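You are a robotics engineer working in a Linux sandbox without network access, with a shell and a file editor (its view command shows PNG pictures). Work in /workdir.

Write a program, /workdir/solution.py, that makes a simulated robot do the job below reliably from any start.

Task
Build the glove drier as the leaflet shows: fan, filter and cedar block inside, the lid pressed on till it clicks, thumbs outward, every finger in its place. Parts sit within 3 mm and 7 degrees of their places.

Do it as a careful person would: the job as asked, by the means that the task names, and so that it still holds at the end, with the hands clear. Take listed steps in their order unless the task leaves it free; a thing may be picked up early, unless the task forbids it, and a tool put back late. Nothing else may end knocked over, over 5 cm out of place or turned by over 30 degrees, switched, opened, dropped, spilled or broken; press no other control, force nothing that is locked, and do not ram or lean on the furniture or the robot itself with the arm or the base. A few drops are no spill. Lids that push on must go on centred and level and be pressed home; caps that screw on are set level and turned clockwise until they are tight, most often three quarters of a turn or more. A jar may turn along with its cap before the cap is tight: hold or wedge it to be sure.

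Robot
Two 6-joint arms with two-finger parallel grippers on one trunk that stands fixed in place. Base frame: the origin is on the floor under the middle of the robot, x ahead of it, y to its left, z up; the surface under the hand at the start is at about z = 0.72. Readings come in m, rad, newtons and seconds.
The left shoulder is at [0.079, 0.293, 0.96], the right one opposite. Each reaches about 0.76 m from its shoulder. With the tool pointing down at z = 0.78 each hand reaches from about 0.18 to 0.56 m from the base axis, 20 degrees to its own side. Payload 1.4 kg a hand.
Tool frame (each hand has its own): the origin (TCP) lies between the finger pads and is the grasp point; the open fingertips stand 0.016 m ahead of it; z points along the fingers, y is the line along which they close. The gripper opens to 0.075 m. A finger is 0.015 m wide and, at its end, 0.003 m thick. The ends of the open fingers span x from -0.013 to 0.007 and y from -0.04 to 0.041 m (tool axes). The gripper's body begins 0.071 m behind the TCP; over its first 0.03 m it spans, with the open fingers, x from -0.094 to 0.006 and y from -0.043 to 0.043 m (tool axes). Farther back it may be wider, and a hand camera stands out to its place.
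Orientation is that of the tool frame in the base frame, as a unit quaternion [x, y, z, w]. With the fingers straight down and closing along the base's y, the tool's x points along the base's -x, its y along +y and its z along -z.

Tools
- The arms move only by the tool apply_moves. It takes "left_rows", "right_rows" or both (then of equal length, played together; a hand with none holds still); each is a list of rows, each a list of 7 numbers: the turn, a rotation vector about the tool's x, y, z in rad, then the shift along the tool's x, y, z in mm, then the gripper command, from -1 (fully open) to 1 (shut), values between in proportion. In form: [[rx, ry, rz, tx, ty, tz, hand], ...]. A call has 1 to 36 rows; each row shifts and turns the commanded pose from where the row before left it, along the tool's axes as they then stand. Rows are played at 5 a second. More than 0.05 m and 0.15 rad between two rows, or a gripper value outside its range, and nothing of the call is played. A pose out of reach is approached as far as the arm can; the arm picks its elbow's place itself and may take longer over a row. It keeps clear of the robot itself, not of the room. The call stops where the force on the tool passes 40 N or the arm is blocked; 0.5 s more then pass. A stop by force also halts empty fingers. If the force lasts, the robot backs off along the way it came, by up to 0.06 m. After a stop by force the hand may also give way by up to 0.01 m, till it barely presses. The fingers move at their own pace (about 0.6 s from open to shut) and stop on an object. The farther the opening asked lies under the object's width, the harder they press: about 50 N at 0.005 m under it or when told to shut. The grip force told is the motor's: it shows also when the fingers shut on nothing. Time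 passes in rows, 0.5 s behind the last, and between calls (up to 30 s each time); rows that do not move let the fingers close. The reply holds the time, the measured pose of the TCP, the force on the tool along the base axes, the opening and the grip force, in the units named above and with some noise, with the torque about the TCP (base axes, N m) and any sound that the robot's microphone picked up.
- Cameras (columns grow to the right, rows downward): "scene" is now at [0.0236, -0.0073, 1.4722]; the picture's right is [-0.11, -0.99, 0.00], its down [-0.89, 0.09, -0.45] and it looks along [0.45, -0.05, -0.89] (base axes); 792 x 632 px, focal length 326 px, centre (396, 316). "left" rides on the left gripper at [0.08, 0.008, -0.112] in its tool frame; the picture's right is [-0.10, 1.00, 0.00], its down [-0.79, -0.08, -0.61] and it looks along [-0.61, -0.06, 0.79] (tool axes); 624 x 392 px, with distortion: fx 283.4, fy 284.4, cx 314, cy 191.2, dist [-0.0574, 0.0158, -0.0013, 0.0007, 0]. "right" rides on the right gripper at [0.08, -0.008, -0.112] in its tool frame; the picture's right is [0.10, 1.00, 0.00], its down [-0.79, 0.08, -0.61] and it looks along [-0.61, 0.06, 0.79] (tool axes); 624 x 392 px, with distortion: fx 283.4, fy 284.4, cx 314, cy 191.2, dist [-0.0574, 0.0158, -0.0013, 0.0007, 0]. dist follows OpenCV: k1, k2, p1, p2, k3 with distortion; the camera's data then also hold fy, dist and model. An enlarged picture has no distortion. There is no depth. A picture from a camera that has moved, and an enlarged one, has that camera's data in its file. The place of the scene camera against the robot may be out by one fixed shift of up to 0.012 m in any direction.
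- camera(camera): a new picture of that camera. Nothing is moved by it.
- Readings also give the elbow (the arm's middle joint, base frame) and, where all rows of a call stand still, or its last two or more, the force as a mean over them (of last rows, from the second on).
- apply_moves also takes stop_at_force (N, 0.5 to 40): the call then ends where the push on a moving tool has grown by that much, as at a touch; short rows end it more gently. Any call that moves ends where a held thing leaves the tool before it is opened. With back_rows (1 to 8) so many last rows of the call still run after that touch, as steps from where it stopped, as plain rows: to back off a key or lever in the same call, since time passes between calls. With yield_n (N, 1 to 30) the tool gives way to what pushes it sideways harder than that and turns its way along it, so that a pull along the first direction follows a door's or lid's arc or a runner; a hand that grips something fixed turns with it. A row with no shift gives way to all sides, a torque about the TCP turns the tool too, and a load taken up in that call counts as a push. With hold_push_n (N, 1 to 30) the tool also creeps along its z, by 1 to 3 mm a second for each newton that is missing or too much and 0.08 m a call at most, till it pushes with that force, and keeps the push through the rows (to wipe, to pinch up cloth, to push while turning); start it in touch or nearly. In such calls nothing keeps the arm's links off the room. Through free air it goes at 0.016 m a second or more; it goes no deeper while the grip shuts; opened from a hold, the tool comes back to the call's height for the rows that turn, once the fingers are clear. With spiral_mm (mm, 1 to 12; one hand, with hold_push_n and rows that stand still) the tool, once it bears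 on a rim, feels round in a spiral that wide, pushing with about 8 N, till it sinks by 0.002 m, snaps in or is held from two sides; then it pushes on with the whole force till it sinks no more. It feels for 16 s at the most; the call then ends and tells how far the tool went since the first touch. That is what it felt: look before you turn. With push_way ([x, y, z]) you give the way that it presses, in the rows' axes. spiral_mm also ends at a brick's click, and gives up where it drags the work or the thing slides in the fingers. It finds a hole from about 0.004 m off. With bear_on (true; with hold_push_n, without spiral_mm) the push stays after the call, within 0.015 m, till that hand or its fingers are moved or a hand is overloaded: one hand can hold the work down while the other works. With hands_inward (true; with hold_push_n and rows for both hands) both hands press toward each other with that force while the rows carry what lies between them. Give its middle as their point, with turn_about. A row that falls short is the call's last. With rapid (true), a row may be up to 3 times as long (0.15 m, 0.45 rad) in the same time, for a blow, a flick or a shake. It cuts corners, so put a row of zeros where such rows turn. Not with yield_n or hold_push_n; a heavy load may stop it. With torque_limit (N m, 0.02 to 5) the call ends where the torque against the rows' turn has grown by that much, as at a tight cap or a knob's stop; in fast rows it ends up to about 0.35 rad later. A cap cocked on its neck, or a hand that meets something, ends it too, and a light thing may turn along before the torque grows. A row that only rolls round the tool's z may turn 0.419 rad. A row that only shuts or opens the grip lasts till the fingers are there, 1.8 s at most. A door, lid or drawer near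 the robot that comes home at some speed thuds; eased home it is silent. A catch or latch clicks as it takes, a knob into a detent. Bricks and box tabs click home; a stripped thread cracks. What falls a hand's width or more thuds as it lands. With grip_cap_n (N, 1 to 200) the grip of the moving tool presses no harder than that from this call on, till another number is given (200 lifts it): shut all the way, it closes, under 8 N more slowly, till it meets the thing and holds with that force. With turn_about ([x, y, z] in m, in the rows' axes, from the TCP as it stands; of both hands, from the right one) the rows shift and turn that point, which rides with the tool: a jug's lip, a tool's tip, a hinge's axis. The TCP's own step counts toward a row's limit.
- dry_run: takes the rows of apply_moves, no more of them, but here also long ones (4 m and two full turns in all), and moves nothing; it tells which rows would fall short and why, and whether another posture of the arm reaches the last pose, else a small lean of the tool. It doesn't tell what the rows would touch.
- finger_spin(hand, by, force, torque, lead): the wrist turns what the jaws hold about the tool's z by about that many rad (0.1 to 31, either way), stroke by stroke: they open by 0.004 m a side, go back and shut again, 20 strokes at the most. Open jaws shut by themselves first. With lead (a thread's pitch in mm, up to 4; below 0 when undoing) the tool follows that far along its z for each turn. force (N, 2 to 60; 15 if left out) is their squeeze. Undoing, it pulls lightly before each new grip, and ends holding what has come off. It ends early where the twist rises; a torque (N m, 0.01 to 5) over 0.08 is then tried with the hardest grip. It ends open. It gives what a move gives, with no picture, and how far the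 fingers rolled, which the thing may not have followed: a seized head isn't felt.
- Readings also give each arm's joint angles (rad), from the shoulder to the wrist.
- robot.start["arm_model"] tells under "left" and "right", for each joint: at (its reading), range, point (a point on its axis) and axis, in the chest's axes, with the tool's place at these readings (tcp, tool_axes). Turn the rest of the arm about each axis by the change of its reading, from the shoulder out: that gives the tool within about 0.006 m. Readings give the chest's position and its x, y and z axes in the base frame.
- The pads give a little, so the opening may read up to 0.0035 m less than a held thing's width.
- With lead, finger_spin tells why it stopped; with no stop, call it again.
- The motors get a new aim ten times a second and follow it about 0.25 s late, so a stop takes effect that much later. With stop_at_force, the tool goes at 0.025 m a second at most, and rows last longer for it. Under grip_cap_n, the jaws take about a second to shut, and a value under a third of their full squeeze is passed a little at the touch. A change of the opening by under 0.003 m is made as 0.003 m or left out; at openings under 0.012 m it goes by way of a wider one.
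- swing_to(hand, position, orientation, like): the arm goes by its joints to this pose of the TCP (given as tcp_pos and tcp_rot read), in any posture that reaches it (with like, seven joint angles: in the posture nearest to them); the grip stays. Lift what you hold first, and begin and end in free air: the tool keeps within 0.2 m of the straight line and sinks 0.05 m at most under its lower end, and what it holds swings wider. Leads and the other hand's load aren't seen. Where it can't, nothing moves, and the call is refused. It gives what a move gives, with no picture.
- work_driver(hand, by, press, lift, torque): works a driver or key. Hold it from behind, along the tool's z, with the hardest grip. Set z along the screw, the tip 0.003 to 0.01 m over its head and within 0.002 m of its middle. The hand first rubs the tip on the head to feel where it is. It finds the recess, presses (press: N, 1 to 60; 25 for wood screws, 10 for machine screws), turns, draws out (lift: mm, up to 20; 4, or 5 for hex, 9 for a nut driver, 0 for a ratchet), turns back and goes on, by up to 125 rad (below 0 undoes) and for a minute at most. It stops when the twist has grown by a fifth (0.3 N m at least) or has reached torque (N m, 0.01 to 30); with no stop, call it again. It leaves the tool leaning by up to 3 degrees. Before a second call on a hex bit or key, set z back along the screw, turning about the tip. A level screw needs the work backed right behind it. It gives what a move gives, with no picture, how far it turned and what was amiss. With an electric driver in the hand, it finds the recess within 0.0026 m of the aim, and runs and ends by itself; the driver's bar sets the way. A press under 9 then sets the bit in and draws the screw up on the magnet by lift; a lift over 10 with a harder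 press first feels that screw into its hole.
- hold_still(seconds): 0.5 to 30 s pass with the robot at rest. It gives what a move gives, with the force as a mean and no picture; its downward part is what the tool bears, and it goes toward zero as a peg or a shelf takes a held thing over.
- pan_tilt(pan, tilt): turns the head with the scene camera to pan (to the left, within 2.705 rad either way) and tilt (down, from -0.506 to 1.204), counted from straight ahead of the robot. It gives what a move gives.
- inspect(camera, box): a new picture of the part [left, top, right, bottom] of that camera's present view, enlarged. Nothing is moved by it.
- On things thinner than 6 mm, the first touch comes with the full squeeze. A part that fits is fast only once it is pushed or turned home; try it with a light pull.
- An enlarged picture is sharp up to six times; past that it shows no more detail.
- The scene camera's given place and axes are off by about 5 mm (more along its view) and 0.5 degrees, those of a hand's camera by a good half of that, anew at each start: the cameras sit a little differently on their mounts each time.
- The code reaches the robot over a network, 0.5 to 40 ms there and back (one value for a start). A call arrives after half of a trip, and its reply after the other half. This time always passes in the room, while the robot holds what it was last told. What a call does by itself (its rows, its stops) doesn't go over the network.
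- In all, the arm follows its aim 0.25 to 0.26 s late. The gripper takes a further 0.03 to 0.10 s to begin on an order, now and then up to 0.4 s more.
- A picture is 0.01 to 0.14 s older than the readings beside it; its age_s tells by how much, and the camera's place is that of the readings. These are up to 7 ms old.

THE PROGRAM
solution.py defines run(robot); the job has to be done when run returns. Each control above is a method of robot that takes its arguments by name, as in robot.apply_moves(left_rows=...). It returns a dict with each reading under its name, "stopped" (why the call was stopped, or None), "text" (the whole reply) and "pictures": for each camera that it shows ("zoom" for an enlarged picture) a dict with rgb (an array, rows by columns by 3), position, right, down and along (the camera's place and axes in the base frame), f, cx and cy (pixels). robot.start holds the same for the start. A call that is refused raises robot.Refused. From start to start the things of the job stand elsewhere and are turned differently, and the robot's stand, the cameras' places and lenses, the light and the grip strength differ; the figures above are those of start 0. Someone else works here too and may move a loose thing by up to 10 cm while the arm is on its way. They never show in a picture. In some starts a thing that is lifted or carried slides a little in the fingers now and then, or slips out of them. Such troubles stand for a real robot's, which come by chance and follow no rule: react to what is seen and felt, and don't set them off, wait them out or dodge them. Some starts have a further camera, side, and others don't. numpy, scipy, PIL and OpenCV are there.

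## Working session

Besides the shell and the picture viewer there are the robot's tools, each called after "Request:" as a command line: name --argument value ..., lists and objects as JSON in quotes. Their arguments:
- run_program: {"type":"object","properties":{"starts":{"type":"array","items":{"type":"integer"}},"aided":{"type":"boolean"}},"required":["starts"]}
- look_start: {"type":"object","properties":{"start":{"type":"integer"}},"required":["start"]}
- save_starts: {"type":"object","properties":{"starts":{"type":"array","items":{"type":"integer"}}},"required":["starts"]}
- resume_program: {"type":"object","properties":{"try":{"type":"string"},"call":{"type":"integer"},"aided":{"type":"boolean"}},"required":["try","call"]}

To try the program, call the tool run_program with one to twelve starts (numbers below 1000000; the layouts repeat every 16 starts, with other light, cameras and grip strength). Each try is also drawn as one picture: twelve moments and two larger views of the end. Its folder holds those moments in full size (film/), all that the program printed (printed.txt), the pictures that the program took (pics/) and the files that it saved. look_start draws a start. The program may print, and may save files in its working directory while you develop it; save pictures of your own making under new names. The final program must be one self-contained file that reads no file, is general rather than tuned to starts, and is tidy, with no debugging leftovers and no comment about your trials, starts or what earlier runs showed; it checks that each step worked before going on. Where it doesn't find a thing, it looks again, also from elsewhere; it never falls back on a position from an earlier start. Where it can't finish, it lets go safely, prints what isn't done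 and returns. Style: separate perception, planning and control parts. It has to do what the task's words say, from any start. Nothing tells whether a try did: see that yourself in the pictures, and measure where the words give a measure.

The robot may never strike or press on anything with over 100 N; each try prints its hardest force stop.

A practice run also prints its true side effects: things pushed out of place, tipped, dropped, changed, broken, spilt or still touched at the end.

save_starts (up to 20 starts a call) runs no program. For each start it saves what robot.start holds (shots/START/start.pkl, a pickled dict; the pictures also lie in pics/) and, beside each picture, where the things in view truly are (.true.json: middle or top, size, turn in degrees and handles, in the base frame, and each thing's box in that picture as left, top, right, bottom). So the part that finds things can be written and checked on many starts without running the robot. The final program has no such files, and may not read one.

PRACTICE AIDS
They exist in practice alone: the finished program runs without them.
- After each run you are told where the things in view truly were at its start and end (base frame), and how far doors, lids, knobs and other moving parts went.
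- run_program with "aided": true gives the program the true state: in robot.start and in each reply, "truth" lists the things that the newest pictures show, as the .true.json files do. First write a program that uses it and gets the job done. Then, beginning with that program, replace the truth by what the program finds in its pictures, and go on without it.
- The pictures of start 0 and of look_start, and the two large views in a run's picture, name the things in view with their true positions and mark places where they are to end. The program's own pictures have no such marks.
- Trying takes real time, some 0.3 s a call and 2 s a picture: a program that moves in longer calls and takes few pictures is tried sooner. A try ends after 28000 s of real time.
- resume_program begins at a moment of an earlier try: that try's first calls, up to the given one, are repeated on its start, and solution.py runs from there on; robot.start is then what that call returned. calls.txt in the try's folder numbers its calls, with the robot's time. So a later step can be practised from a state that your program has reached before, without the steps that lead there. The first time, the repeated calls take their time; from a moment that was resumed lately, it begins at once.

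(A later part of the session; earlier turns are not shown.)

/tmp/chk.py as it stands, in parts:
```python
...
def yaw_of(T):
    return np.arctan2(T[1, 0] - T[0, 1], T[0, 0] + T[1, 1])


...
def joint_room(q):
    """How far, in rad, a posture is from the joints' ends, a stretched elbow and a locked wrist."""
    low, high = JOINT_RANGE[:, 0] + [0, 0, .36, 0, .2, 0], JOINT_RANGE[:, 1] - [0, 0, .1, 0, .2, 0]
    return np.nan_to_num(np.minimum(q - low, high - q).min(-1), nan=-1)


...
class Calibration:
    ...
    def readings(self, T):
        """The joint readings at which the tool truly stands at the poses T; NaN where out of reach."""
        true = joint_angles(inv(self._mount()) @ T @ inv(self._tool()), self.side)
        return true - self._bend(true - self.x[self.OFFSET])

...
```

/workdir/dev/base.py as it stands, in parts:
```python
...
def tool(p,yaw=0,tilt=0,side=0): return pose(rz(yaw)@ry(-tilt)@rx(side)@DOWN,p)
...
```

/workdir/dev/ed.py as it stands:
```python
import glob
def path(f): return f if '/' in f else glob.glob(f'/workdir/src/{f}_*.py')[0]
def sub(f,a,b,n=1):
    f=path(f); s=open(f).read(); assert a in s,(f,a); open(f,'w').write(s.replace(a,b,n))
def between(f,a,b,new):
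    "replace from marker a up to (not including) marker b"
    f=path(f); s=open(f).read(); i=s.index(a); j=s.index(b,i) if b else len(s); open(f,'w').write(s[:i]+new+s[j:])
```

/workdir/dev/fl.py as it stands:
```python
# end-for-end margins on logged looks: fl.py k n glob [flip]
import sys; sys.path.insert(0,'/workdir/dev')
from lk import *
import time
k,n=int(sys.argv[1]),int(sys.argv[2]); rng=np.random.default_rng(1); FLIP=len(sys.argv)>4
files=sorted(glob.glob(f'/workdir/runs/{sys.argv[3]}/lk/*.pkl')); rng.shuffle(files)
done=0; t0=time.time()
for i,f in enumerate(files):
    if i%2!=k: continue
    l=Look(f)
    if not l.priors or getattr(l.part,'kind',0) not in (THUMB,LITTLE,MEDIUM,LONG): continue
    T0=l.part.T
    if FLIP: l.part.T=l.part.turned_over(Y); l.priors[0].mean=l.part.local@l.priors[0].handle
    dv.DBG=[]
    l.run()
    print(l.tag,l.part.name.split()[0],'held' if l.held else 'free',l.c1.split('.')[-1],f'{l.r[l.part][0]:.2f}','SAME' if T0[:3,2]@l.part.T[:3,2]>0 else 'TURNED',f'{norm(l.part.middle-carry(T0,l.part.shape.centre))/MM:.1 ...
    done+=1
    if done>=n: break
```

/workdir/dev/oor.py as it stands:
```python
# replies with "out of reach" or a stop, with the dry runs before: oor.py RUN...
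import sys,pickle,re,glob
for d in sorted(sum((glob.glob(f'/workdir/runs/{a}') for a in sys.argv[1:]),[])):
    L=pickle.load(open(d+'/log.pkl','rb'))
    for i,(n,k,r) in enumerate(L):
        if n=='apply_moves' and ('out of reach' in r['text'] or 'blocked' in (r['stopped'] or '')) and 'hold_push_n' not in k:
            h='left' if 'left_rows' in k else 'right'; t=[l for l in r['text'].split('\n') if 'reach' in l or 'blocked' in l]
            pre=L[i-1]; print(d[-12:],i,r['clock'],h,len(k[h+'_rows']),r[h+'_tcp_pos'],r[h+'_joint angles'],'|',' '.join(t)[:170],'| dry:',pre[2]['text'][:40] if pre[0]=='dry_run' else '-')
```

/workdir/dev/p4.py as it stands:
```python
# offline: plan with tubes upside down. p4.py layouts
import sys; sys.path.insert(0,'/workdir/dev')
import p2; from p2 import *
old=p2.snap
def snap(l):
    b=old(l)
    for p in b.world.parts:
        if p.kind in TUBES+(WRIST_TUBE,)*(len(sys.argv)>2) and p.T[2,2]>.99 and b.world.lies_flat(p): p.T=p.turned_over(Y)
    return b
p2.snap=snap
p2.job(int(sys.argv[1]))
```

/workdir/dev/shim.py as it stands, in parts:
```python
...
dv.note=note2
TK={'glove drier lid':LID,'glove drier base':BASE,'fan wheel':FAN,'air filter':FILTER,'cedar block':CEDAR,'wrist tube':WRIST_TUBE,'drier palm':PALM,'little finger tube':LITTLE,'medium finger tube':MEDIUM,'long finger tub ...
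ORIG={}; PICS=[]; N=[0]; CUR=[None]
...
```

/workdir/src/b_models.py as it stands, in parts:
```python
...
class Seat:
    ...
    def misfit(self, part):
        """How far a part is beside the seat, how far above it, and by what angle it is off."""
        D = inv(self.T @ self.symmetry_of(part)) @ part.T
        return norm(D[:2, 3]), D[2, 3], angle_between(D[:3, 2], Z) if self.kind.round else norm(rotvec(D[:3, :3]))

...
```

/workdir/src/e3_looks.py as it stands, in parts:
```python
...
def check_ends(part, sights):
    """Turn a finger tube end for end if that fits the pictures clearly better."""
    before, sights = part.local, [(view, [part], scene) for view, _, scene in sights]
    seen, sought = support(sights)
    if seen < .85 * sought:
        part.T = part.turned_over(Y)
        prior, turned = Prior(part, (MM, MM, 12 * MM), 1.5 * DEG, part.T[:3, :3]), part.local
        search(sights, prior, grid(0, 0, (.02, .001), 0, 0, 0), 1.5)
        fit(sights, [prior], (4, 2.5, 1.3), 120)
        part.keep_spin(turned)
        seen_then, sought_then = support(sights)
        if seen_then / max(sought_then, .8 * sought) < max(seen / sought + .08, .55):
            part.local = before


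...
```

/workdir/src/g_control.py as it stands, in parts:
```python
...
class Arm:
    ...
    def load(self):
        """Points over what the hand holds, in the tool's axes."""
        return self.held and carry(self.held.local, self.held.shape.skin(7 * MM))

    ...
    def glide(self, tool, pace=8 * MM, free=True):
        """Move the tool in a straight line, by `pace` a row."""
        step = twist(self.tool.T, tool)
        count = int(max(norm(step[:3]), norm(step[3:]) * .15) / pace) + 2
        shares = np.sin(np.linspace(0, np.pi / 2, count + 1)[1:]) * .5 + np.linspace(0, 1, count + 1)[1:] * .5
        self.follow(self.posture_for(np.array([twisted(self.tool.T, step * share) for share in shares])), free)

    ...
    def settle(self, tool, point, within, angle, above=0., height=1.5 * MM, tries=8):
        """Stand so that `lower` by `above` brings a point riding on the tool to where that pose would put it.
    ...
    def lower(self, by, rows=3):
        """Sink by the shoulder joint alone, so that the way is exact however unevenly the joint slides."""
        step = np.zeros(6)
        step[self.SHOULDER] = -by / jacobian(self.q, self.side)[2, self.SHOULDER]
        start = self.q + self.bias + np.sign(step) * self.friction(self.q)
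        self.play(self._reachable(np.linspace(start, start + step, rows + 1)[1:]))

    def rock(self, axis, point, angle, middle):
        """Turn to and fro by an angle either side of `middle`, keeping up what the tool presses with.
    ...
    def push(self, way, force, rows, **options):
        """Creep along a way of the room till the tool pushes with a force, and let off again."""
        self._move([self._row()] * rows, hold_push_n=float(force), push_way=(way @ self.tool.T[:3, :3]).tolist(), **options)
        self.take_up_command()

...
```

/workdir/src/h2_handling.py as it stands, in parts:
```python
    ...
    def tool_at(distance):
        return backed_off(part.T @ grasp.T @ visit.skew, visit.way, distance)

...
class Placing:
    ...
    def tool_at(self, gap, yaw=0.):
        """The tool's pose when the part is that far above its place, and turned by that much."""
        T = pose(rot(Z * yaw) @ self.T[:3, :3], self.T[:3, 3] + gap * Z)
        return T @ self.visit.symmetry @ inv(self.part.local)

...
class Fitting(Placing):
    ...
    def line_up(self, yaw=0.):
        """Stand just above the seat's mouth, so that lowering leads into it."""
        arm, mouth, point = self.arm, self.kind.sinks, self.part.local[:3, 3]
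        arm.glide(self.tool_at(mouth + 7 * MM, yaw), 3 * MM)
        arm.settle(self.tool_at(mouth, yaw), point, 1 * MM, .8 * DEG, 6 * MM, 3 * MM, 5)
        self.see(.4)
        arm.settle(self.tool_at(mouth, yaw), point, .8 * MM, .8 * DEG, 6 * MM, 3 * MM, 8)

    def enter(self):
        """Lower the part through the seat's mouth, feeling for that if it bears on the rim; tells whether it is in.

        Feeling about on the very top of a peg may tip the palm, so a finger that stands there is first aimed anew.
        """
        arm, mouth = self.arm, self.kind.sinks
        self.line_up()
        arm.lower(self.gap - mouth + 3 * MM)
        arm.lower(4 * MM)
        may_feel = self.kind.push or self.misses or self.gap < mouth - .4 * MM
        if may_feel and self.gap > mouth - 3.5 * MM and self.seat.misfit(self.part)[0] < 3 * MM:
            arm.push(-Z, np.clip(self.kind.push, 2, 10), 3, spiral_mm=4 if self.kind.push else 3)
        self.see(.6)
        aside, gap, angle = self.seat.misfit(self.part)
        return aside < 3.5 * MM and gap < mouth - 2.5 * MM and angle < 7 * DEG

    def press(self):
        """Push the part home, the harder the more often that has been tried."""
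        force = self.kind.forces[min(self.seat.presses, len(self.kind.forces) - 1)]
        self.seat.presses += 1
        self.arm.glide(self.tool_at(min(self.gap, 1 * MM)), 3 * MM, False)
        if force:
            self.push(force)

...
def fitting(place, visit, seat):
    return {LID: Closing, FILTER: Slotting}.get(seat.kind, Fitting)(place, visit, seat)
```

```bash
cd /workdir; awk '/== filter/{f=1} /== fan/{f=0} f' runs/038_start109/log.txt | sed 's/tool [0-9./]* //; s/ e-t/ e/' | cut -c1-130 | head -70; python3 dev/oor.py '038*' | cut -c1-300
```

```text
== filter t=294 filter@[411.0 -432.9 744.0] right z[0.0 0.0 -1.0] y[-0.0 -1.0 -0.0]  cpu 0
   [28] ag 0.77 0.96/320 d 0.7/0.4  e[-1.1 0.8 -0.7] y136.0 t0
   [29] ag 0.76 0.95/320 d 0.3/0.2  e[-1.0 0.8 -1.0] y136.0 t0
   [30] ag 0.65 0.69/320 d 0.9/0.4  e[-1.4 1.1 -1.3] y136.0 t0
   [31] ag 0.85 0.78/320 d 1.1/1.3 p[-1.9 1.6 54.6] r[-0.3 1.2 0.1] e[-1.6 0.5 0.8] y-90.0 t0
   [32] ag 0.82 0.93/282 d 1.1/1.3 p[2.5 0.5 43.0] r[0.2 -1.7 -21.6] e[-1.2 0.2 0.1] y-112.0 t2
   [33] ag 0.84 0.89/272 d 0.8/1.1 p[0.3 0.5 32.8] r[-0.2 1.1 -0.1] e[-1.5 1.4 -0.1] y-90.0 t0
   [34] ag 0.83 0.84/280 d 0.7/0.5 p[-1.3 -0.6 27.3] r[-0.6 0.8 -0.4] e[-1.2 1.4 0.4] y-91.0 t1
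   [35] ag 0.82 0.79/298 d 1.3/0.9 p[-2.3 -0.1 25.2] r[-0.4 2.0 0.4] e[-2.0 1.0 2.2] y-90.0 t0
   [36] ag 0.79 0.79/300 d 0.1/0.0 p[-2.2 -0.2 24.2] r[-0.5 2.0 -0.2] e[-1.8 0.9 1.2] y-90.0 t1
   [37] ag 0.81 0.79/288 d 0.3/0.2 p[-2.4 0.2 21.4] r[-0.4 2.3 0.2] e[-1.9 1.3 1.3] y-90.0 t0
   [38] ag 0.81 0.80/284 d 0.3/0.2 p[-2.2 -0.1 20.5] r[-0.5 2.1 -0.2] e[-1.7 0.9 1.4] y-90.0 t0
   [39] ag 0.81 0.78/278 d 0.1/0.1 p[-2.3 0.1 19.5] r[-0.3 2.3 0.3] e[-1.8 1.2 1.5] y-90.0 t0
   [40] ag 0.86 0.88/298 d 1.6/2.1 p[-1.3 -0.4 50.7] r[-0.6 0.4 0.2] e[-1.4 0.7 1.7] y-90.0 t0
!! t=368 filter: the filter has shifted in the fingers
   [41] ag 0.86 0.82/320 d 0.3/0.4 p[-1.3 -0.8 74.9] r[-0.7 0.0 0.1] e[-1.4 1.3 0.9] y-90.0 t0
   [42] ag 0.74 0.66/296 d 3.4/0.3 p[0.4 -2.2 18.8] r[-0.2 0.0 -0.2] e[-1.0 -0.0 -1.2] y-90.0 t0
   [43] ag 0.81 0.91/320 d 1.0/0.2  e[-1.2 0.6 -0.5] y-90.0 t0
== filter t=393 filter@[357.8 -380.4 743.5] right z[0.1 0.0 -1.0] y[0.0 1.0 0.0]  cpu 0
   [44] ag 0.83 0.91/320 d 0.1/0.0  e[-1.1 0.5 -0.6] y-90.0 t0
   [45] ag 0.80 0.90/320 d 0.1/0.1  e[-1.2 0.6 -0.6] y-90.0 t0
   [46] ag 0.76 0.74/306 d 0.8/0.4  e[-1.1 0.9 -0.5] y-90.0 t0
   [47] ag 0.85 0.83/320 d 1.7/0.6 p[-2.1 2.4 53.5] r[0.1 -0.8 0.5] e[-1.8 1.2 1.5] y-90.0 t0
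   [48] ag 0.83 0.76/306 d 0.3/0.2 p[2.2 1.0 43.6] r[0.3 -0.1 22.1] e[-1.0 0.7 1.5] y-68.0 t0
   [49] ag 0.84 0.87/320 d 0.3/0.2 p[4.2 13.1 39.2] r[1.8 -0.9 0.4] e[-1.1 0.4 1.0] y-90.0 t2
   [50] ag 0.84 0.83/320 d 1.1/1.3 p[6.2 7.8 38.3] r[1.4 0.0 -0.6] e[-1.8 1.2 1.1] y-91.0 t2
   [51] ag 0.82 0.84/318 d 0.1/0.1 p[6.3 7.3 38.2] r[1.3 0.1 0.2] e[-2.6 0.7 1.0] y-90.0 t2
   [52] ag 0.83 0.82/320 d 0.1/0.1 p[6.8 7.9 38.1] r[1.4 -0.1 -0.8] e[-2.3 1.4 0.9] y-91.0 t2
   [53] ag 0.83 0.82/320 d 1.4/1.4 p[7.7 7.2 39.3] r[1.3 -1.5 -0.0] e[-1.8 0.7 2.1] y-90.0 t2
   [54] ag 0.84 0.81/320 d 0.4/0.1 p[8.0 7.3 39.6] r[1.2 -1.8 -0.2] e[-1.5 0.8 2.3] y-90.0 t2
   [55] ag 0.84 0.82/320 d 0.3/0.2 p[8.3 7.2 39.8] r[1.2 -2.0 0.0] e[-2.4 0.7 2.5] y-90.0 t2
   [56] ag 0.83 0.72/320 d 6.6/3.8 p[6.7 6.3 56.5] r[2.0 -5.2 0.1] e[-2.9 0.7 9.1] y-90.0 t1
!! t=476 filter: the filter has shifted in the fingers
   [57] ag 0.83 0.69/320 d 3.3/2.9 p[5.4 6.2 78.8] r[1.1 -2.3 0.2] e[-3.5 1.0 5.5] y-90.0 t1
   [58] ag 0.78 0.77/294 d 7.3/1.0 p[-3.0 0.1 13.5] r[0.0 1.5 -0.0] e[-1.0 1.2 -0.5] y-90.0 t2
   [59] ag 0.78 0.75/296 d 0.5/0.1 p[0.9 0.1 20.0] r[-0.0 -0.1 0.1] e[-0.5 0.2 -1.0] y-90.0 t0
   [60] ag 0.83 0.92/320 d 0.5/0.1  e[-0.8 1.0 0.2] y-90.0 t0
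  confirms medium finger True 0.5 1.0
== filter t=505 filter@[359.2 -379.0 744.2] right z[0.1 0.0 -1.0] y[0.0 1.0 0.0]  cpu 0
   [61] ag 0.84 0.90/320 d 0.1/0.0  e[-0.9 1.0 0.3] y-90.0 t0
   [62] ag 0.82 0.94/320 d 0.5/0.1  e[-1.0 1.2 -0.1] y-90.0 t0
   [63] ag 0.78 0.75/298 d 0.7/0.4  e[-1.0 0.8 -0.9] y-90.0 t0
   [64] ag 0.87 0.86/320 d 2.7/0.1 p[-1.3 -0.2 54.7] r[-0.0 -0.0 0.1] e[-1.5 0.5 1.4] y-90.0 t0
   [65] ag 0.83 0.76/320 d 0.2/0.2 p[2.3 0.5 44.3] r[0.8 -0.0 21.9] e[-1.6 1.2 0.9] y-68.0 t1
   [66] ag 0.84 0.84/316 d 0.5/0.2 p[6.3 8.5 39.0] r[1.2 -1.8 0.3] e[-1.1 0.9 1.6] y-90.0 t2
   [67] ag 0.85 0.83/320 d 0.7/0.2 p[7.3 6.8 40.2] r[0.9 -1.3 -0.8] e[-2.1 1.3 1.8] y-91.0 t1
   [68] ag 0.85 0.81/320 d 0.2/0.1 p[7.5 6.0 40.3] r[0.8 -1.4 0.2] e[-1.8 0.6 2.9] y-90.0 t1
   [69] ag 0.84 0.79/320 d 0.9/0.3 p[7.7 6.1 41.1] r[0.8 -1.7 -0.2] e[-2.8 0.8 3.7] y-90.0 t1
   [70] ag 0.84 0.78/320 d 0.3/0.1 p[7.8 5.9 41.4] r[0.7 -1.7 0.2] e[-2.7 0.6 3.9] y-90.0 t1
   [71] ag 0.84 0.77/320 d 0.1/0.1 p[8.2 5.9 41.3] r[0.7 -1.8 -0.2] e[-2.3 0.6 3.8] y-90.0 t1
   [72] ag 0.84 0.77/320 d 0.1/0.0 p[8.4 5.9 41.3] r[0.7 -1.8 -0.0] e[-2.1 0.6 3.8] y-90.0 t1
   [73] ag 0.84 0.75/320 d 0.1/0.1 p[7.3 5.3 50.6] r[0.3 -1.2 0.1] e[-3.0 1.2 3.0] y-90.0 t0
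!! t=585 filter: the filter has shifted in the fingers
   [74] ag 0.83 0.70/320 d 0.4/0.1 p[7.5 5.3 73.5] r[0.1 -0.8 0.1] e[-2.7 1.2 3.0] y-90.0 t0
   [75] ag 0.78 0.77/296 d 4.9/0.3 p[-0.3 -0.6 16.1] r[0.1 0.7 -0.5] e[-0.5 0.5 -0.9] y-91.0 t1
   [76] ag 0.77 0.71/300 d 0.1/0.2 p[1.4 0.2 19.7] r[-0.2 -0.0 -0.2] e[0.1 0.4 -0.3] y-90.0 t0
   [77] ag 0.84 0.89/320 d 0.4/0.2  e[-1.0 0.1 -0.0] y-90.0 t0
  confirms medium finger True 0.49 1.0
== filter t=616 filter@[359.0 -377.9 744.0] right z[0.0 0.0 -1.0] y[0.0 1.0 0.0]  cpu 0
   [78] ag 0.82 0.89/320 d 0.5/0.1  e[-1.0 0.2 -0.6] y-90.0 t0
   [79] ag 0.81 0.89/320 d 0.3/0.1  e[-0.9 0.2 -0.9] y-90.0 t0
   [80] ag 0.75 0.63/320 d 0.5/0.3  e[-0.4 0.2 -1.1] y-90.0 t0
   [81] ag 0.87 0.86/302 d 1.6/0.9 p[-1.3 0.3 52.9] r[-0.3 0.8 0.5] e[-0.9 1.1 -0.6] y-89.0 t0
   [82] ag 0.85 0.92/278 d 0.7/0.9 p[3.7 2.3 46.2] r[0.3 -1.0 -21.8] e[-1.2 -0.0 -1.3] y-112.0 t1
   [83] ag 0.85 0.82/312 d 1.3/1.4 p[-0.5 -4.1 33.2] r[-0.4 1.5 -0.9] e[-1.9 0.8 -0.3] y-91.0 t0
   [84] ag 0.85 0.86/300 d 0.7/0.3 p[-1.1 -0.3 27.3] r[0.1 0.5 -0.2] e[-1.9 0.4 -0.2] y-90.0 t1
   [85] ag 0.85 0.87/300 d 0.6/0.3 p[-1.6 0.0 26.7] r[0.4 0.8 0.3] e[-2.3 0.8 0.3] y-90.0 t1
   [86] ag 0.85 0.84/286 d 0.2/0.2 p[-1.6 -0.2 25.7] r[0.1 0.8 -0.2] e[-2.3 0.6 0.3] y-90.0 t1
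   [87] ag 0.86 0.86/276 d 0.3/0.3 p[-1.8 -0.0 21.1] r[0.1 1.2 0.1] e[-2.4 0.9 0.7] y-90.0 t1
   push 5 p[-0.2 -0.3 2.1] r[0.1 0.3 -0.2] -> p[-0.6 -0.1 2.2] r[0.1 0.4 -0.1] [1.0, -0.5, 7.1]  
038_start117 622 589.7 left 7 [0.2171, 0.458, 0.7688] [-0.995, 0.269, 0.0, 2.505, 0.305, 1.489, 0.806] | left hand out of reach, approached as far as the arm can: row 3 (row 3: the arm would meet the robot's body; short by 0.005 m and 0.0 rad) | dry: -
```

```bash
cd /workdir; awk '/== filter/{f=1} /== lid/{f=0} f' runs/038_start117/log.txt | sed 's/tool [0-9./]* //; s/ e-t/ e/; s/ag [0-9.]* //' | cut -c1-125 | head -48 | grep -v confirms; for d in runs/036* runs/037* runs/038*; do echo -n "${d##*start}:$(awk '/== filter/{f=1} /== fan/{f=0} f' $d/log.txt | grep -c 'r\[[-0-9. ]* -\?\(2[0-9]\|19\)\.[0-9]\]') "; done
```

```text
== filter t=340 filter@[258.7 -137.0 744.0] right z[-0.3 0.0 -1.0] y[-0.0 -1.0 -0.0]  cpu 0
   [33] 0.99/320 d 0.4/0.3  e[0.8 -0.3 -0.1] y-123.0 t0
   [34] 0.93/320 d 0.1/0.2  e[0.8 -0.4 -0.0] y-123.0 t0
   [35] 0.97/308 d 0.6/0.2  e[0.6 -0.5 0.1] y-123.0 t0
   [36] 0.86/242 d 1.0/1.0 p[-0.5 0.2 53.3] r[-0.2 -0.6 -0.0] e[0.2 0.1 0.3] y90.0 t0
   [37] 0.84/246 d 0.6/0.1 p[1.2 1.0 44.2] r[0.2 -0.2 21.6] e[-0.1 -0.2 1.1] y111.0 t0
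   [38] 0.86/304 d 0.3/0.3 p[0.1 -0.7 32.5] r[-0.4 -0.3 0.1] e[-0.1 0.3 1.3] y90.0 t1
   [39] 0.87/230 d 0.5/0.4 p[-0.3 -0.5 25.1] r[-0.4 0.4 -0.4] e[-0.4 -0.6 0.9] y90.0 t1
   [40] 0.93/278 d 1.8/2.0 p[-1.9 -0.3 23.8] r[-0.6 2.4 0.4] e[-1.5 -0.3 0.6] y90.0 t1
   [41] 0.97/270 d 0.2/0.1 p[-1.8 -0.5 22.6] r[-0.7 2.3 -0.2] e[-1.3 -0.4 0.4] y90.0 t1
   [42] 0.94/268 d 0.3/0.3 p[-1.5 -0.3 21.4] r[-0.7 2.1 0.2] e[-1.1 -0.2 0.1] y90.0 t1
   [43] 0.97/258 d 0.4/0.4 p[-1.4 -1.0 18.6] r[-1.1 1.9 0.0] e[-1.1 0.1 0.4] y90.0 t1
   [44] 0.97/256 d 0.2/0.3 p[-1.3 -0.3 18.0] r[-0.7 2.0 0.2] e[-1.0 -0.3 0.8] y90.0 t1
   [45] 0.89/304 d 4.0/0.8 p[0.3 -1.6 47.9] r[-1.3 1.5 0.1] e[1.6 -0.4 -2.2] y90.0 t2
!! t=416 filter: the filter has shifted in the fingers
   [46] 0.96/320 d 0.3/0.4 p[0.8 -1.8 73.3] r[-1.1 1.6 0.5] e[2.1 0.4 -2.9] y90.0 t2
   [47] 0.89/246 d 2.2/0.6 p[2.5 -2.1 23.0] r[-0.7 -0.5 0.2] e[-0.3 -0.1 -1.0] y0.0 t0
   [48] 1.00/320 d 1.0/0.3  e[-0.4 -0.1 -0.3] y0.0 t0
== filter t=447 filter@[419.6 -250.1 743.7] right z[0.1 0.0 -1.0] y[0.0 1.0 0.0]  cpu 0
   [49] 1.00/320 d 1.0/0.5  e[-0.6 1.0 -0.2] y0.0 t0
   [50] 0.99/320 d 0.3/0.4  e[-0.5 0.9 -0.2] y0.0 t0
   [51] 0.97/264 d 0.7/0.5  e[0.2 1.6 -0.6] y0.0 t1
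   [52] 0.85/320 d 1.0/0.6 p[-1.4 -0.0 53.5] r[-0.7 -0.6 0.0] e[0.1 0.1 -0.7] y-90.0 t1
   [53] 0.92/310 d 0.7/0.2 p[1.1 0.5 45.1] r[0.0 -0.1 21.9] e[-0.0 0.4 -0.1] y-68.0 t0
   [54] 0.91/298 d 0.1/0.1 p[-0.0 0.1 33.5] r[-0.2 -0.2 0.2] e[0.7 0.0 0.2] y-90.0 t0
   [55] 0.95/276 d 1.1/1.4 p[-1.2 -0.6 23.4] r[-0.6 1.5 -0.2] e[0.1 -0.5 0.2] y-90.0 t1
   [56] 0.95/270 d 0.4/0.2 p[-1.5 -0.4 21.7] r[-0.6 1.7 0.3] e[-0.2 -0.3 0.5] y-90.0 t1
   [57] 0.97/256 d 0.2/0.1 p[-1.4 -0.6 18.2] r[-0.7 1.7 -0.2] e[-0.1 -0.5 0.0] y-90.0 t1
   [58] 0.95/254 d 0.9/0.3 p[-2.0 -0.5 15.7] r[-0.7 2.0 0.2] e[-0.6 -0.4 0.5] y-90.0 t1
   [59] 0.97/206 d 0.3/0.4 p[-2.3 -0.7 14.7] r[-0.8 2.3 0.1] e[-0.8 0.4 1.5] y-90.0 t1
   [60] 0.94/252 d 0.6/0.3 p[-2.4 -0.7 13.3] r[-1.0 2.2 0.3] e[-1.0 -0.5 2.1] y-90.0 t1
   [61] 0.84/272 d 2.0/2.5 p[-2.3 -2.6 51.6] r[-0.8 0.1 0.2] e[-0.6 -0.5 1.5] y-90.0 t1
   [62] 0.86/272 d 0.3/0.2 p[2.9 1.3 45.9] r[0.6 -0.5 21.9] e[-0.5 -0.0 1.7] y-68.0 t0
   [63] 0.95/304 d 1.5/1.8 p[-1.6 0.4 32.4] r[-0.6 1.8 0.4] e[-0.3 -0.6 0.2] y-90.0 t1
   [64] 0.91/292 d 0.6/0.2 p[-1.8 -0.8 26.2] r[-0.3 0.9 -0.2] e[-0.7 -0.8 1.0] y-90.0 t1
   [65] 0.89/224 d 0.3/0.4 p[-2.0 -0.4 23.5] r[-0.0 1.3 0.4] e[-0.9 -0.4 1.3] y-90.0 t0
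   push 5 p[-1.2 0.1 2.6] r[0.1 0.3 0.1] -> p[-1.1 0.3 2.8] r[0.2 0.3 0.1] [0.4, -0.3, 5.7]  
   [66] 0.91/320 d 0.8/0.3  e[0.8 -0.4 1.8] y-90.0 t0
   [67] 0.88/320 d 0.9/0.2  e[0.8 -0.3 -1.1] y-90.0 t0
   seated [0.2 -0.9 0.2]
== fan t=580 fan@[230.5 421.7 741.0] left z[-0.1 0.0 -1.0] y[0.0 1.0 0.0]  cpu 3
   [68] 0.89/320 d 0.2/0.1  e[0.4 -0.1 0.0] y-32.0 t0
   [69] 0.88/320 d 0.1/0.0  e[0.3 -0.1 0.1] y-32.0 t0
!! t=590 fan: the left arm was stopped: out of reach
== fan t=617 fan@[230.3 421.9 741.1] left z[-0.1 0.0 -1.0] y[-0.0 -1.0 -0.0]  cpu 4
   [70] 0.81/320 d 0.6/0.1  e[0.9 0.1 -0.2] y-32.0 t0
   [71] 0.86/320 d 0.2/0.2  e[1.1 0.1 -0.3] y-32.0 t0
   [72] 0.73/320 d 0.6/2.0  e[0.7 -0.3 -1.0] y-32.0 t1
92:1 93:1 94:1 95:1 96:1 97:1 98:1 99:1 100:1 101:1 102:1 103:1 106:2 108:1 109:4 110:1 111:1 113:1 116:1 117:3 119:1 120:1 121:1 122:2 123:1 
```

```bash
cd /workdir; cat > /tmp/fx.py <<'EOF'
import sys; sys.path.insert(0,'dev')
from ed import *
between('h2','        arm, point = self.arm, self.part.local[:3, 3]\n        askew','def fitting(place','''        arm, point, mouth = self.arm, self.part.local[:3, 3], self.kind.sinks
        askew = max((26 * DEG, -26 * DEG), key=lambda yaw: joint_room(arm.model.readings(self.tool_at(self.hover, yaw))))
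        self.line_up(askew)
        arm.lower(self.gap - mouth + 3 * MM)
        for yaw in (askew, askew * .4):
            arm.glide(self.tool_at(self.RIBS + 5.5 * MM, yaw), 3 * MM)
            arm.settle(self.tool_at(self.RIBS + 5.5 * MM, yaw), point, 1 * MM, .8 * DEG, height=1 * MM)
        arm.glide(self.tool_at(self.RIBS + 5.5 * MM), 3 * MM, False)
        self.see(.6)
        if self.gap > mouth - MM:   # an end rests on a wall
            return False
        arm.settle(self.tool_at(self.RIBS), point, 1 * MM, .6 * DEG, 3.5 * MM, 1.5 * MM, 4)
        arm.lower(self.gap - self.RIBS + 1 * MM)
        for swing in np.array([2, -3, 3, -4, 4, -3]) * DEG:
            arm.rock(Z, point, swing, yaw_of(self.tool_at(0) @ inv(arm.tool.T)))
            arm.lower(1.5 * MM, 1)
            self.see(1.)
            _, gap, angle = self.seat.misfit(self.part)
            if gap + angle * self.part.shape.high[0] < self.RIBS - 2.3 * MM and angle < 4 * DEG:
                return True
        return False


''')
EOF
python3 /tmp/fx.py; sed -n 262,310p src/b_models.py; for s in 122 113 120; do echo "## $s"; grep -A14 '== .* palm t' runs/038_start$s/log.txt | grep -E '==|push|spiral|seated' | cut -c1-150; done; grep -B12 -A3 "lid doesn't sit" runs/038_start120/log.txt | cut -c1-150
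```

```text
    @property
    def T(self):
        return (self.holder.part or self.holder).T @ self.local

    @property
    def base(self):
        return self.holder.base if self.holder else self.part

    def symmetry_of(self, part):
        """The turn of the seat that brings it nearest to how a part stands."""
        return max(self.kind.symmetries, key=lambda S: np.trace(inv(self.T @ S) @ part.T))

    def misfit(self, part):
        """How far a part is beside the seat, how far above it, and by what angle it is off."""
        D = inv(self.T @ self.symmetry_of(part)) @ part.T
        return norm(D[:2, 3]), D[2, 3], angle_between(D[:3, 2], Z) if self.kind.round else norm(rotvec(D[:3, :3]))

    def guides(self, part):
        """Whether a part is far enough in to need no more than a push."""
        aside, gap, angle = self.misfit(part)
        return part.kind is self.kind and aside < 2.5 * MM and angle < 5 * DEG and -3 * MM < gap < self.kind.sinks * .6

    def holds(self, part):
        """Whether a part sits right in it."""
        aside, gap, angle = self.misfit(part)
        return part.kind is self.kind and aside < 2 * MM and angle < 4 * DEG and -3 * MM < gap < 1.9 * MM

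    def fill(self, part):
        part.hang_from(self.holder.part)
        part.T, part.doubtful, self.part = blend(self.T, part.T @ inv(self.symmetry_of(part)), .3), False, part


def leaflet_steps():
    """The base's seat, and the other seats in the leaflet's order; a hand's fingers go in shortest first."""
    base = Seat("base", BASE)
    lid = Seat("lid", LID, base, (0, 0, 47))
    steps = [Seat("cedar block", CEDAR, base, (0, 88, 8)), Seat("filter", FILTER, base, (0, -80, 8)),
             Seat("fan", FAN, base, (0, 0, 12.2)), lid]
    wrists = {"left": Seat("left wrist tube", WRIST_TUBE, lid, (0, 72, 4)),
              "right": Seat("right wrist tube", WRIST_TUBE, lid, (0, -72, 4), np.pi)}
    palms = {side: Seat(f"{side} palm", PALM, wrist, (0, 0, 40.2)) for side, wrist in wrists.items()}
    fingers = [("thumb", THUMB, 64.2, 38.5), ("little finger", LITTLE, -36, 61.6), ("ring finger", MEDIUM, -12, 61.6),
               ("index finger", MEDIUM, 36, 61.6), ("middle finger", LONG, 12, 61.6)]
    steps += [*wrists.values(), *palms.values()]
    steps += [Seat(f"{side} {name}", kind, palm, (0, y, z)) for side, palm in palms.items() for name, kind, y, z in fingers]
    return base, steps
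## 122
== left palm t=680 palm@[330.0 -352.6 768.0] right z[0.0 0.4 -0.9] y[-1.0 -0.0 -0.0]  cpu 0
   push 8 p[0.3 0.6 0.0] r[-0.2 0.1 0.1] -> p[0.4 1.2 -0.7] r[0.6 -0.5 -0.7] [2.8, 1.4, 7.7]  
   seated [0.2 0.1 0.5]
== right palm t=738 palm@[506.3 447.9 734.0] left z[-1.0 0.1 0.0] y[0.0 0.0 1.0] STOP[239.9 322.4 743.0][1.0 0.0 0.0] cpu 4
== right palm t=791 palm@[282.8 331.6 743.0] left z[-0.8 0.0 -0.6] y[-0.0 -1.0 -0.0]  cpu 3
   spiral 8 p[-0.7 -0.3 16.7] r[-0.7 -0.8 0.4] -> p[-10.3 1.5 0.3] r[-1.4 5.5 1.7] [-0.2, -0.6, 9.7]  
   spiral 8 p[-0.5 0.0 17.0] r[-0.5 0.4 0.4] -> p[-11.7 1.5 4.9] r[0.3 3.2 1.8] [-0.1, 3.4, 0.0]  stopped in row 3 (left hand): the held thing left 
== right palm t=909 palm@[280.6 69.3 768.0] right z[0.0 0.0 -1.0] y[1.0 0.0 0.0]  cpu 0
   push 8 p[-0.0 -1.7 0.5] r[0.1 -0.1 -0.1] -> p[-0.2 -1.2 -0.5] r[-0.2 0.6 -0.3] [2.5, 2.0, 8.0]  
   seated [0.5 -0.3 0.3]
== left thumb t=961 thumb@[511.0 346.0 753.0] left z[0.0 0.0 -1.0] y[-0.0 -1.0 -0.0]  cpu 0
## 113
== left palm t=741 palm@[246.1 329.7 768.0] left z[0.0 0.3 -1.0] y[1.0 0.0 0.0] STOP[352.8 108.3 729.0][0.0 0.0 1.0] cpu 1
== left palm t=781 palm@[358.6 120.5 767.6] right z[0.0 0.4 -0.9] y[-1.0 -0.0 -0.0]  cpu 0
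   push 8 p[0.3 -0.1 -0.1] r[-0.2 -0.1 0.0] -> p[1.1 0.4 -0.4] r[0.5 -0.9 -0.6] [-0.2, 0.5, 6.5]  
   seated [0.4 -0.3 0.0]
== right palm t=833 palm@[440.5 -320.5 768.2] right z[0.0 -0.1 -1.0] y[1.0 0.0 0.0]  cpu 0
   push 8 p[-0.5 -1.8 1.8] r[-0.2 -0.3 -0.1] -> p[-0.4 -1.0 -0.4] r[-0.3 0.3 -0.1] [1.9, 0.9, 7.5]  
   seated [0.6 -0.4 0.2]
== left thumb t=885 thumb@[295.1 182.2 753.0] left z[-0.1 0.0 -1.0] y[0.0 1.0 0.0]  cpu 1
## 120
== left palm t=519 palm@[328.7 336.1 768.0] left z[0.0 -0.3 -1.0] y[1.0 0.0 0.0]  cpu 0
   push 8 p[0.4 -0.7 0.3] r[0.0 -0.0 0.1] -> p[0.4 -0.5 -0.4] r[-0.4 -0.7 0.1] [2.1, -1.6, 7.0]  
   seated [0.5 -0.0 0.2]
== right palm t=570 palm@[385.3 -264.4 768.0] right z[0.0 -0.3 -1.0] y[1.0 0.0 0.0]  cpu 0
   push 8 p[-0.3 -1.1 -0.1] r[0.0 -0.2 0.2] -> p[-0.3 -0.9 -0.5] r[-0.5 0.8 0.2] [2.3, 0.1, 7.9]  
   seated [0.4 -0.6 0.1]
== left thumb t=616 thumb@[383.2 169.9 753.0] left z[0.0 0.0 -1.0] y[0.0 1.0 0.0]  cpu 1
   [39] tool 0.7/0.2 ag 0.83 0.93/320 d 0.4/0.3  
   [40] tool 0.4/0.1 ag 0.83 0.91/320 d 0.1/0.0  
   [41] tool 0.3/0.1 ag 0.82 0.88/320 d 0.3/0.1  
   [42] tool 1.1/0.1 ag 0.80 0.82/320 d 0.1/0.1 p[-4.0 -4.8 14.4] r[-0.5 1.1 0.2] 
   [43] tool 0.8/0.2 ag 0.84 0.88/320 d 0.1/0.0 p[2.3 -0.4 10.1] r[0.3 -0.1 -0.1] 
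   [44] tool 0.3/0.2 ag 0.84 0.89/320 d 0.1/0.1 p[-1.3 -1.3 2.3] r[0.0 1.0 -0.0] 
   bear p[-0.1 -2.7 -4.4] r[-0.5 0.3 -0.1] [-1.5, -1.5, 22.0] [0.08, 0.29, 0.02] snap
   push 30 p[-0.1 -2.7 -4.4] r[-0.5 0.3 -0.1] -> p[0.8 -1.0 -3.1] r[-0.1 0.2 -0.1] [-0.3, -0.2, 28.7] snap 
   [45] tool 1.3/0.3 ag 0.84 0.90/320 d 3.7/0.4  
   [46] tool 0.3/0.0 ag 0.87 0.89/320 d 3.2/0.4  
   [47] tool 0.3/0.0 ag 0.87 0.91/320 d 3.5/0.4  
   seated [1.0 -3.3 0.4]
!! t=368 lid: the lid doesn't sit right
== lid t=378 lid@[427.2 -33.4 781.4] right z[0.2 0.1 -1.0] y[-0.3 1.0 0.0]  cpu 0
   [48] tool 0.3/0.1 ag 0.85 0.88/320 d 1.9/0.3  
   [49] tool 0.5/0.1 ag 0.83 0.87/320 d 0.1/0.0  
```

```bash
cd /workdir; cat > dev/yaw.py <<'EOF'
# when do the fitted palms turn? yaw.py RUN...
import sys,pickle,glob,re,numpy as np
for d in sorted(sum((glob.glob(f'/workdir/runs/{a}') for a in sys.argv[1:]),[])):
    L=pickle.load(open(d+'/log.pkl','rb')); steps=[(float(m[2]),m[1]) for m in re.finditer(r'== (.*?) t=(\d+)',open(d+'/log.txt').read())]
    last={}; out=[]; clock=0; ev=''
    for n,k,r in L:
        clock=r.get('clock',clock)
        if 'spiral_mm' in k: ev+='S'
        elif 'hold_push_n' in k: ev+='P'
        T=r.get('truth')
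        if not T or not r.get('pictures'): continue
        b=[t for t in T if t['name']=='glove drier base']
        if not b: continue
        b=b[0]
        for t in T:
            if t['name']=='drier palm' and abs(t['centre'][2]-.859)<.002:
                s='L' if t['centre'][1]>b['centre'][1] else 'R'; y=(t['yaw']-b['yaw']+90)%180-90
                if abs(y-last.get(s,0))>=1.5: out.append(f"{s}{y:+.0f}@{[x for c,x in steps if c<=clock][-1].replace(' finger','').replace('left ','l.').replace('right ','r.')}{ev and '('+ev+')'}"); last[s]=y
        ev=''
    print(d[-3:],*out)
EOF
python3 dev/yaw.py '038*' '036*'
```

```text
t92
t93
t94 L-2@l.thumb(S) L+0@l.index
t95 L-2@l.little L+0@l.index L+2@l.index R+2@r.index
t96 R+2@r.little R+0@r.middle
t97 R+2@r.thumb R+0@r.little(S) R-2@r.little R+0@r.ring
t98 L+2@l.little
t99
108 R+2@r.thumb R+0@r.index
109 R-2@r.little R+0@r.ring(S) R-2@r.index
110 L+2@l.index R-2@r.thumb(S)
111 L+3@l.little(S) L+0@l.ring(S) L-2@l.index(S)
113 R+2@r.thumb(S)
116 L-2@l.index R+3@r.index
117 L-2@l.index L+0@l.index R-2@r.little
119 L+2@l.little L+0@l.index(S) R+2@r.thumb R+0@r.ring R-2@r.index
120 L+2@l.little L+0@l.ring
121 R-2@r.little
122 L-2@l.palm(P) L-4@l.index(S) R-2@r.thumb R+0@r.little
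123 R-3@r.little(S)
```

```bash
cd /workdir; cat > /tmp/fx.py <<'EOF'
import sys; sys.path.insert(0,'dev')
from ed import *
between('h2','    def press(self):','    def push(self, force):','''    def press(self):
        """Push the part home, the harder the more often that has been tried; one that slides on freely is just centred."""
        force, tool = self.kind.forces[min(self.seat.presses, len(self.kind.forces) - 1)], self.tool_at(min(self.gap, 1 * MM))
        self.seat.presses += 1
        self.arm.glide(tool, 3 * MM, False)
        if force:
            self.push(force)
        else:
            self.arm.settle(tool, self.part.local[:3, 3], .8 * MM, 1.5 * DEG, height=3 * MM, tries=4)

''')
EOF
python3 /tmp/fx.py; sed -n '1,12p;30,42p' runs/038_start120/log.txt | cut -c1-140; grep -B9 -A3 "drier isn't seen" runs/038_start120/log.txt | cut -c1-140; sed -n 125,175p src/e1_world.py
```

```text
   [1] tool 7.7/2.8 ag 0.84
   [2] tool 1.9/0.5 ag 0.83
   [3] tool 1.9/0.9 ag 0.83
   [4] tool 0.7/0.1 ag 0.84
   [5] tool 2.6/5.7 ag 0.86
   [6] tool 2.7/0.9 ag 0.89
   [7] tool 4.0/0.6 ag 0.87
   [8] tool 1.5/0.2 ag 0.81
== cedar block t=95 cedar block@[236.8 -439.3 741.0] right z[-0.4 0.0 -0.9] y[-0.0 -1.0 -0.0]  cpu 5
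   [9] tool 1.7/0.2 ag 0.85 0.89/320 d 0.1/0.4  e-t[-0.2 0.8 -0.1] y-27.0 t0
   [10] tool 0.7/0.2 ag 0.84 0.85/320 d 0.3/0.3  e-t[-0.1 0.9 0.1] y-27.0 t0
   [11] tool 1.8/0.3 ag 0.79 0.70/296 d 0.8/0.7  e-t[-1.1 0.6 0.7] y-27.0 t0
   [24] tool 0.6/0.1 ag 0.89 0.89/320 d 0.7/0.4 p[1.1 0.0 31.9] r[0.2 -0.4 0.4] e-t[0.5 -0.4 -1.4] y91.0 t1
   [25] tool 0.4/0.1 ag 0.87 0.91/280 d 0.2/0.1 p[0.4 0.2 27.2] r[0.1 -0.0 -0.5] e-t[0.8 -0.0 -1.1] y90.0 t0
   [26] tool 0.4/0.1 ag 0.88 0.91/292 d 0.3/0.3 p[0.2 0.1 26.4] r[0.5 0.3 0.5] e-t[0.5 -0.2 -0.8] y91.0 t0
   [27] tool 0.6/0.1 ag 0.87 0.90/314 d 0.1/0.1 p[0.0 -0.8 26.5] r[0.4 0.4 -0.4] e-t[0.4 0.0 -0.7] y91.0 t0
   [28] tool 0.1/0.0 ag 0.88 0.91/314 d 0.1/0.1 p[0.1 -0.1 26.1] r[0.6 0.5 0.3] e-t[0.5 -0.5 -1.1] y91.0 t0
   [29] tool 0.2/0.1 ag 0.87 0.91/302 d 0.1/0.2 p[0.1 -0.7 25.8] r[0.5 0.5 -0.3] e-t[0.5 0.2 -1.3] y91.0 t0
   [30] tool 0.3/0.1 ag 0.88 0.85/306 d 0.3/0.1 p[-0.2 -0.1 24.8] r[0.6 0.7 0.3] e-t[0.3 -0.6 -1.3] y91.0 t0
   push 5 p[1.0 -0.7 0.1] r[0.1 0.2 -0.0] -> p[1.0 -0.2 -0.4] r[0.2 0.2 0.0] [1.0, 0.1, 6.0]  
   [31] tool 0.4/0.1 ag 0.86 0.81/320 d 0.2/0.5  e-t[-0.6 -0.4 -0.2] y91.0 t0
   seated [0.1 -0.2 0.5]
== fan t=266 fan@[247.9 215.2 741.0] left z[-0.3 0.0 -1.0] y[-0.0 -1.0 -0.0]  cpu 1
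   [32] tool 2.4/0.2 ag 0.85 0.83/320 d 0.4/0.2  e-t[-0.0 -0.4 -0.1] y-115.0 t0
   [33] tool 0.8/0.2 ag 0.85 0.85/320 d 0.1/0.1  e-t[-0.0 -0.4 -0.2] y-115.0 t0
   [136] tool 0.7/0.0 ag 0.94 0.94/320 d 0.2/0.1  e-t[0.9 -0.4 0.2] y-118.0 t0
   [137] tool 0.8/0.1 ag 0.73 0.73/320 d 1.9/1.3  e-t[1.0 -0.1 0.2] y-118.0 t0
   [138] tool 0.4/0.2 ag 0.74 0.50/320 d 1.9/0.5 p[-1.9 -1.8 30.3] r[-0.3 0.4 0.3] e-t[-0.3 -0.7 -1.4] y-131.0 t1
   [139] tool 0.7/0.1 ag 0.74 0.48/320 d 1.4/1.3 p[0.8 -0.7 23.0] r[-0.4 -1.1 0.0] e-t[-0.1 0.0 -1.1] y-132.0 t1
   [140] tool 0.4/0.1 ag 0.71 0.49/320 d 0.0/0.1 p[-0.5 -0.1 17.4] r[-0.0 -0.3 -0.1] e-t[-0.1 -0.7 -0.6] y-132.0 t2
   [141] tool 0.6/0.2 ag 0.76 0.52/320 d 0.9/0.9 p[0.1 0.3 31.9] r[0.1 0.2 -0.3] e-t[-1.0 0.6 0.1] y-132.0 t1
   [142] tool 0.4/0.1 ag 0.74 0.53/320 d 0.3/0.3 p[-1.2 -0.2 25.7] r[-0.3 0.1 0.1] e-t[-0.7 -0.3 0.6] y-131.0 t2
   spiral 2 p[-0.5 0.7 18.5] r[0.2 -0.8 0.0] -> p[-2.4 5.2 16.1] r[1.3 0.4 0.0] [0.6, 0.4, 7.2]  
   [143] tool 0.0/0.0 ag 0.41 0.43/320 d 0.4/0.1 p[-4.1 4.2 13.4] r[0.8 0.5 3.8] e-t[-0.6 -1.9 -0.1] y-131.0 t3
!! t=1060 right index finger: the drier isn't seen where it was
   [144] tool 0.0/0.0 ag 0.48 0.48/320 d 0.4/0.6 p[-3.0 4.5 37.4] r[1.5 0.1 3.9] e-t[-0.4 -0.7 -1.0] y-131.0 t3
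   [145] tool 2.8/0.2 ag 0.72 0.62/320 d 0.9/1.1 p[2.2 0.8 19.3] r[-1.1 0.2 0.1] e-t[1.8 1.8 -1.7] y-43.0 t2
   [146] tool 0.7/0.2 ag 0.76 0.85/320 d 0.1/0.1  e-t[1.8 0.2 -0.0] y-43.0 t0
        self.robot.pan_tilt(pan=pan, tilt=tilt)
        picture = self.robot.camera(camera="scene")["pictures"]["scene"]
        self.frame = Frame(View.mount(picture))
        self.whole = View.of(picture, self.frame)

    def _enlarged(self, box):
        return View.of(self.robot.inspect(camera="scene", box=[int(v) for v in box])["pictures"]["zoom"], self.frame)

    def picture(self, points):
        """An enlarged picture that holds the points, with a frame of its own."""
        view = self._enlarged(self.whole.box_round(points, 8, 6))
        view.frame = self.frame.copy()
        return view

    def mosaic(self, zoom=3):
        """Enlarged pictures of all that the arms can reach, joined into one view."""
        pixels = self.whole.project(box((.12, .92), .66, (.72, .72)))
        tile, low, high = self.whole.size // zoom, pixels.min(0), pixels.max(0)
        counts = np.minimum(np.ceil((high - low) / tile), zoom).astype(int)
        first = np.clip((low + high - counts * tile) // 2, 0, self.whole.size - counts * tile)
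        views = [self._enlarged([*(first + tile * at), *(first + tile * at + tile)]) for at in np.ndindex(*counts)]
        offsets = [np.round(views[0].centre - view.centre).astype(int) for view in views]
        image = np.zeros((*(offsets[-1] + views[-1].size)[::-1], 3), np.uint8)
        for (left, top), view in zip(offsets, views):
            image[top:top + view.size[1], left:left + view.size[0]] = view.image
        return View(image, views[0].f, views[0].centre, self.frame)


def locate_mat(world, view):
    """Find the mat by its green felt, and correct the scene camera's place by it and by the robot's plate."""
    small = view.shrunk(3)
    red, green, blue = cv2.split(cv2.GaussianBlur(small.image.astype(np.float32), (0, 0), 1))
    felt = (1.76 * green > red + blue + 2) & (green > np.maximum(red, blue))
    felt = cv2.morphologyEx(felt.astype(np.uint8), cv2.MORPH_OPEN, np.ones((5, 5)))
    _, labels, stats, _ = cv2.connectedComponentsWithStats(felt)
    areas = np.r_[0, stats[1:, cv2.CC_STAT_AREA]]
    points = small.at_height(np.argwhere(areas[labels] > .25 * areas.max())[:, ::-1], world.mat.T[2, 3])[:, :2]
    if len(points) < 500:
        raise Trouble("the mat isn't in view")
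    (_, right), (far, left) = np.percentile(points, (3, 97), axis=0)
    world.mat.T = shift(far - 96 * MM, (right + left) / 2, world.mat.T[2, 3])
    mat, camera = Prior(world.mat, (.02, .04, 0), (0, 0, 2 * DEG)), Prior(view.frame, 8 * MM, .5 * DEG)
    on_mat = [(small, [world.mat], world.bodies())]
    search(on_mat, mat, grid((.024, .002), (.06, .002), 0, 0, 0, (.03, .005)), 1.5)
    fit(on_mat, [mat, camera], (4, 3, 2))
    against_table = corners_of(world.table)[:, 0].min() < corners_of(world.plate)[:, 0].max() + 20 * MM
    traced = [world.mat] + [world.plate] * int(against_table)
    fit([(small, traced, world.bodies())], [mat, camera], (9, 9, 5, 3), 500)
    fit([(view, traced, world.bodies())], [mat, camera], (5, 3, 2, 1.3), 500)
    if Outline(view, [world.mat], world.bodies()).agreement()[0][0] < .5:
        raise Trouble("the mat's edges aren't where its felt is")
```

```bash
cd /workdir; sed -i 's/-3 \* MM < gap/-4.5 * MM < gap/' src/b_models.py; grep -n "4.5 \* MM < gap" src/b_models.py | cut -c1-80; for d in runs/038_*; do case $d in *119) ;; *) rm -rf $d/pics $d/ck_[1-9]*.pkl;; esac; done; python3 -c "
import sys; sys.path.insert(0,'dev'); import dv; print('ok')"; cat solution.py
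```

```text
283:        return part.kind is self.kind and aside < 2.5 * MM and angle < 5 * D
288:        return part.kind is self.kind and aside < 2 * MM and angle < 4 * DEG
ok
import sys; sys.path.insert(0,'/workdir/dev')
from shim import *
def run(robot): main(robot,limit=3600,keep=1)
```

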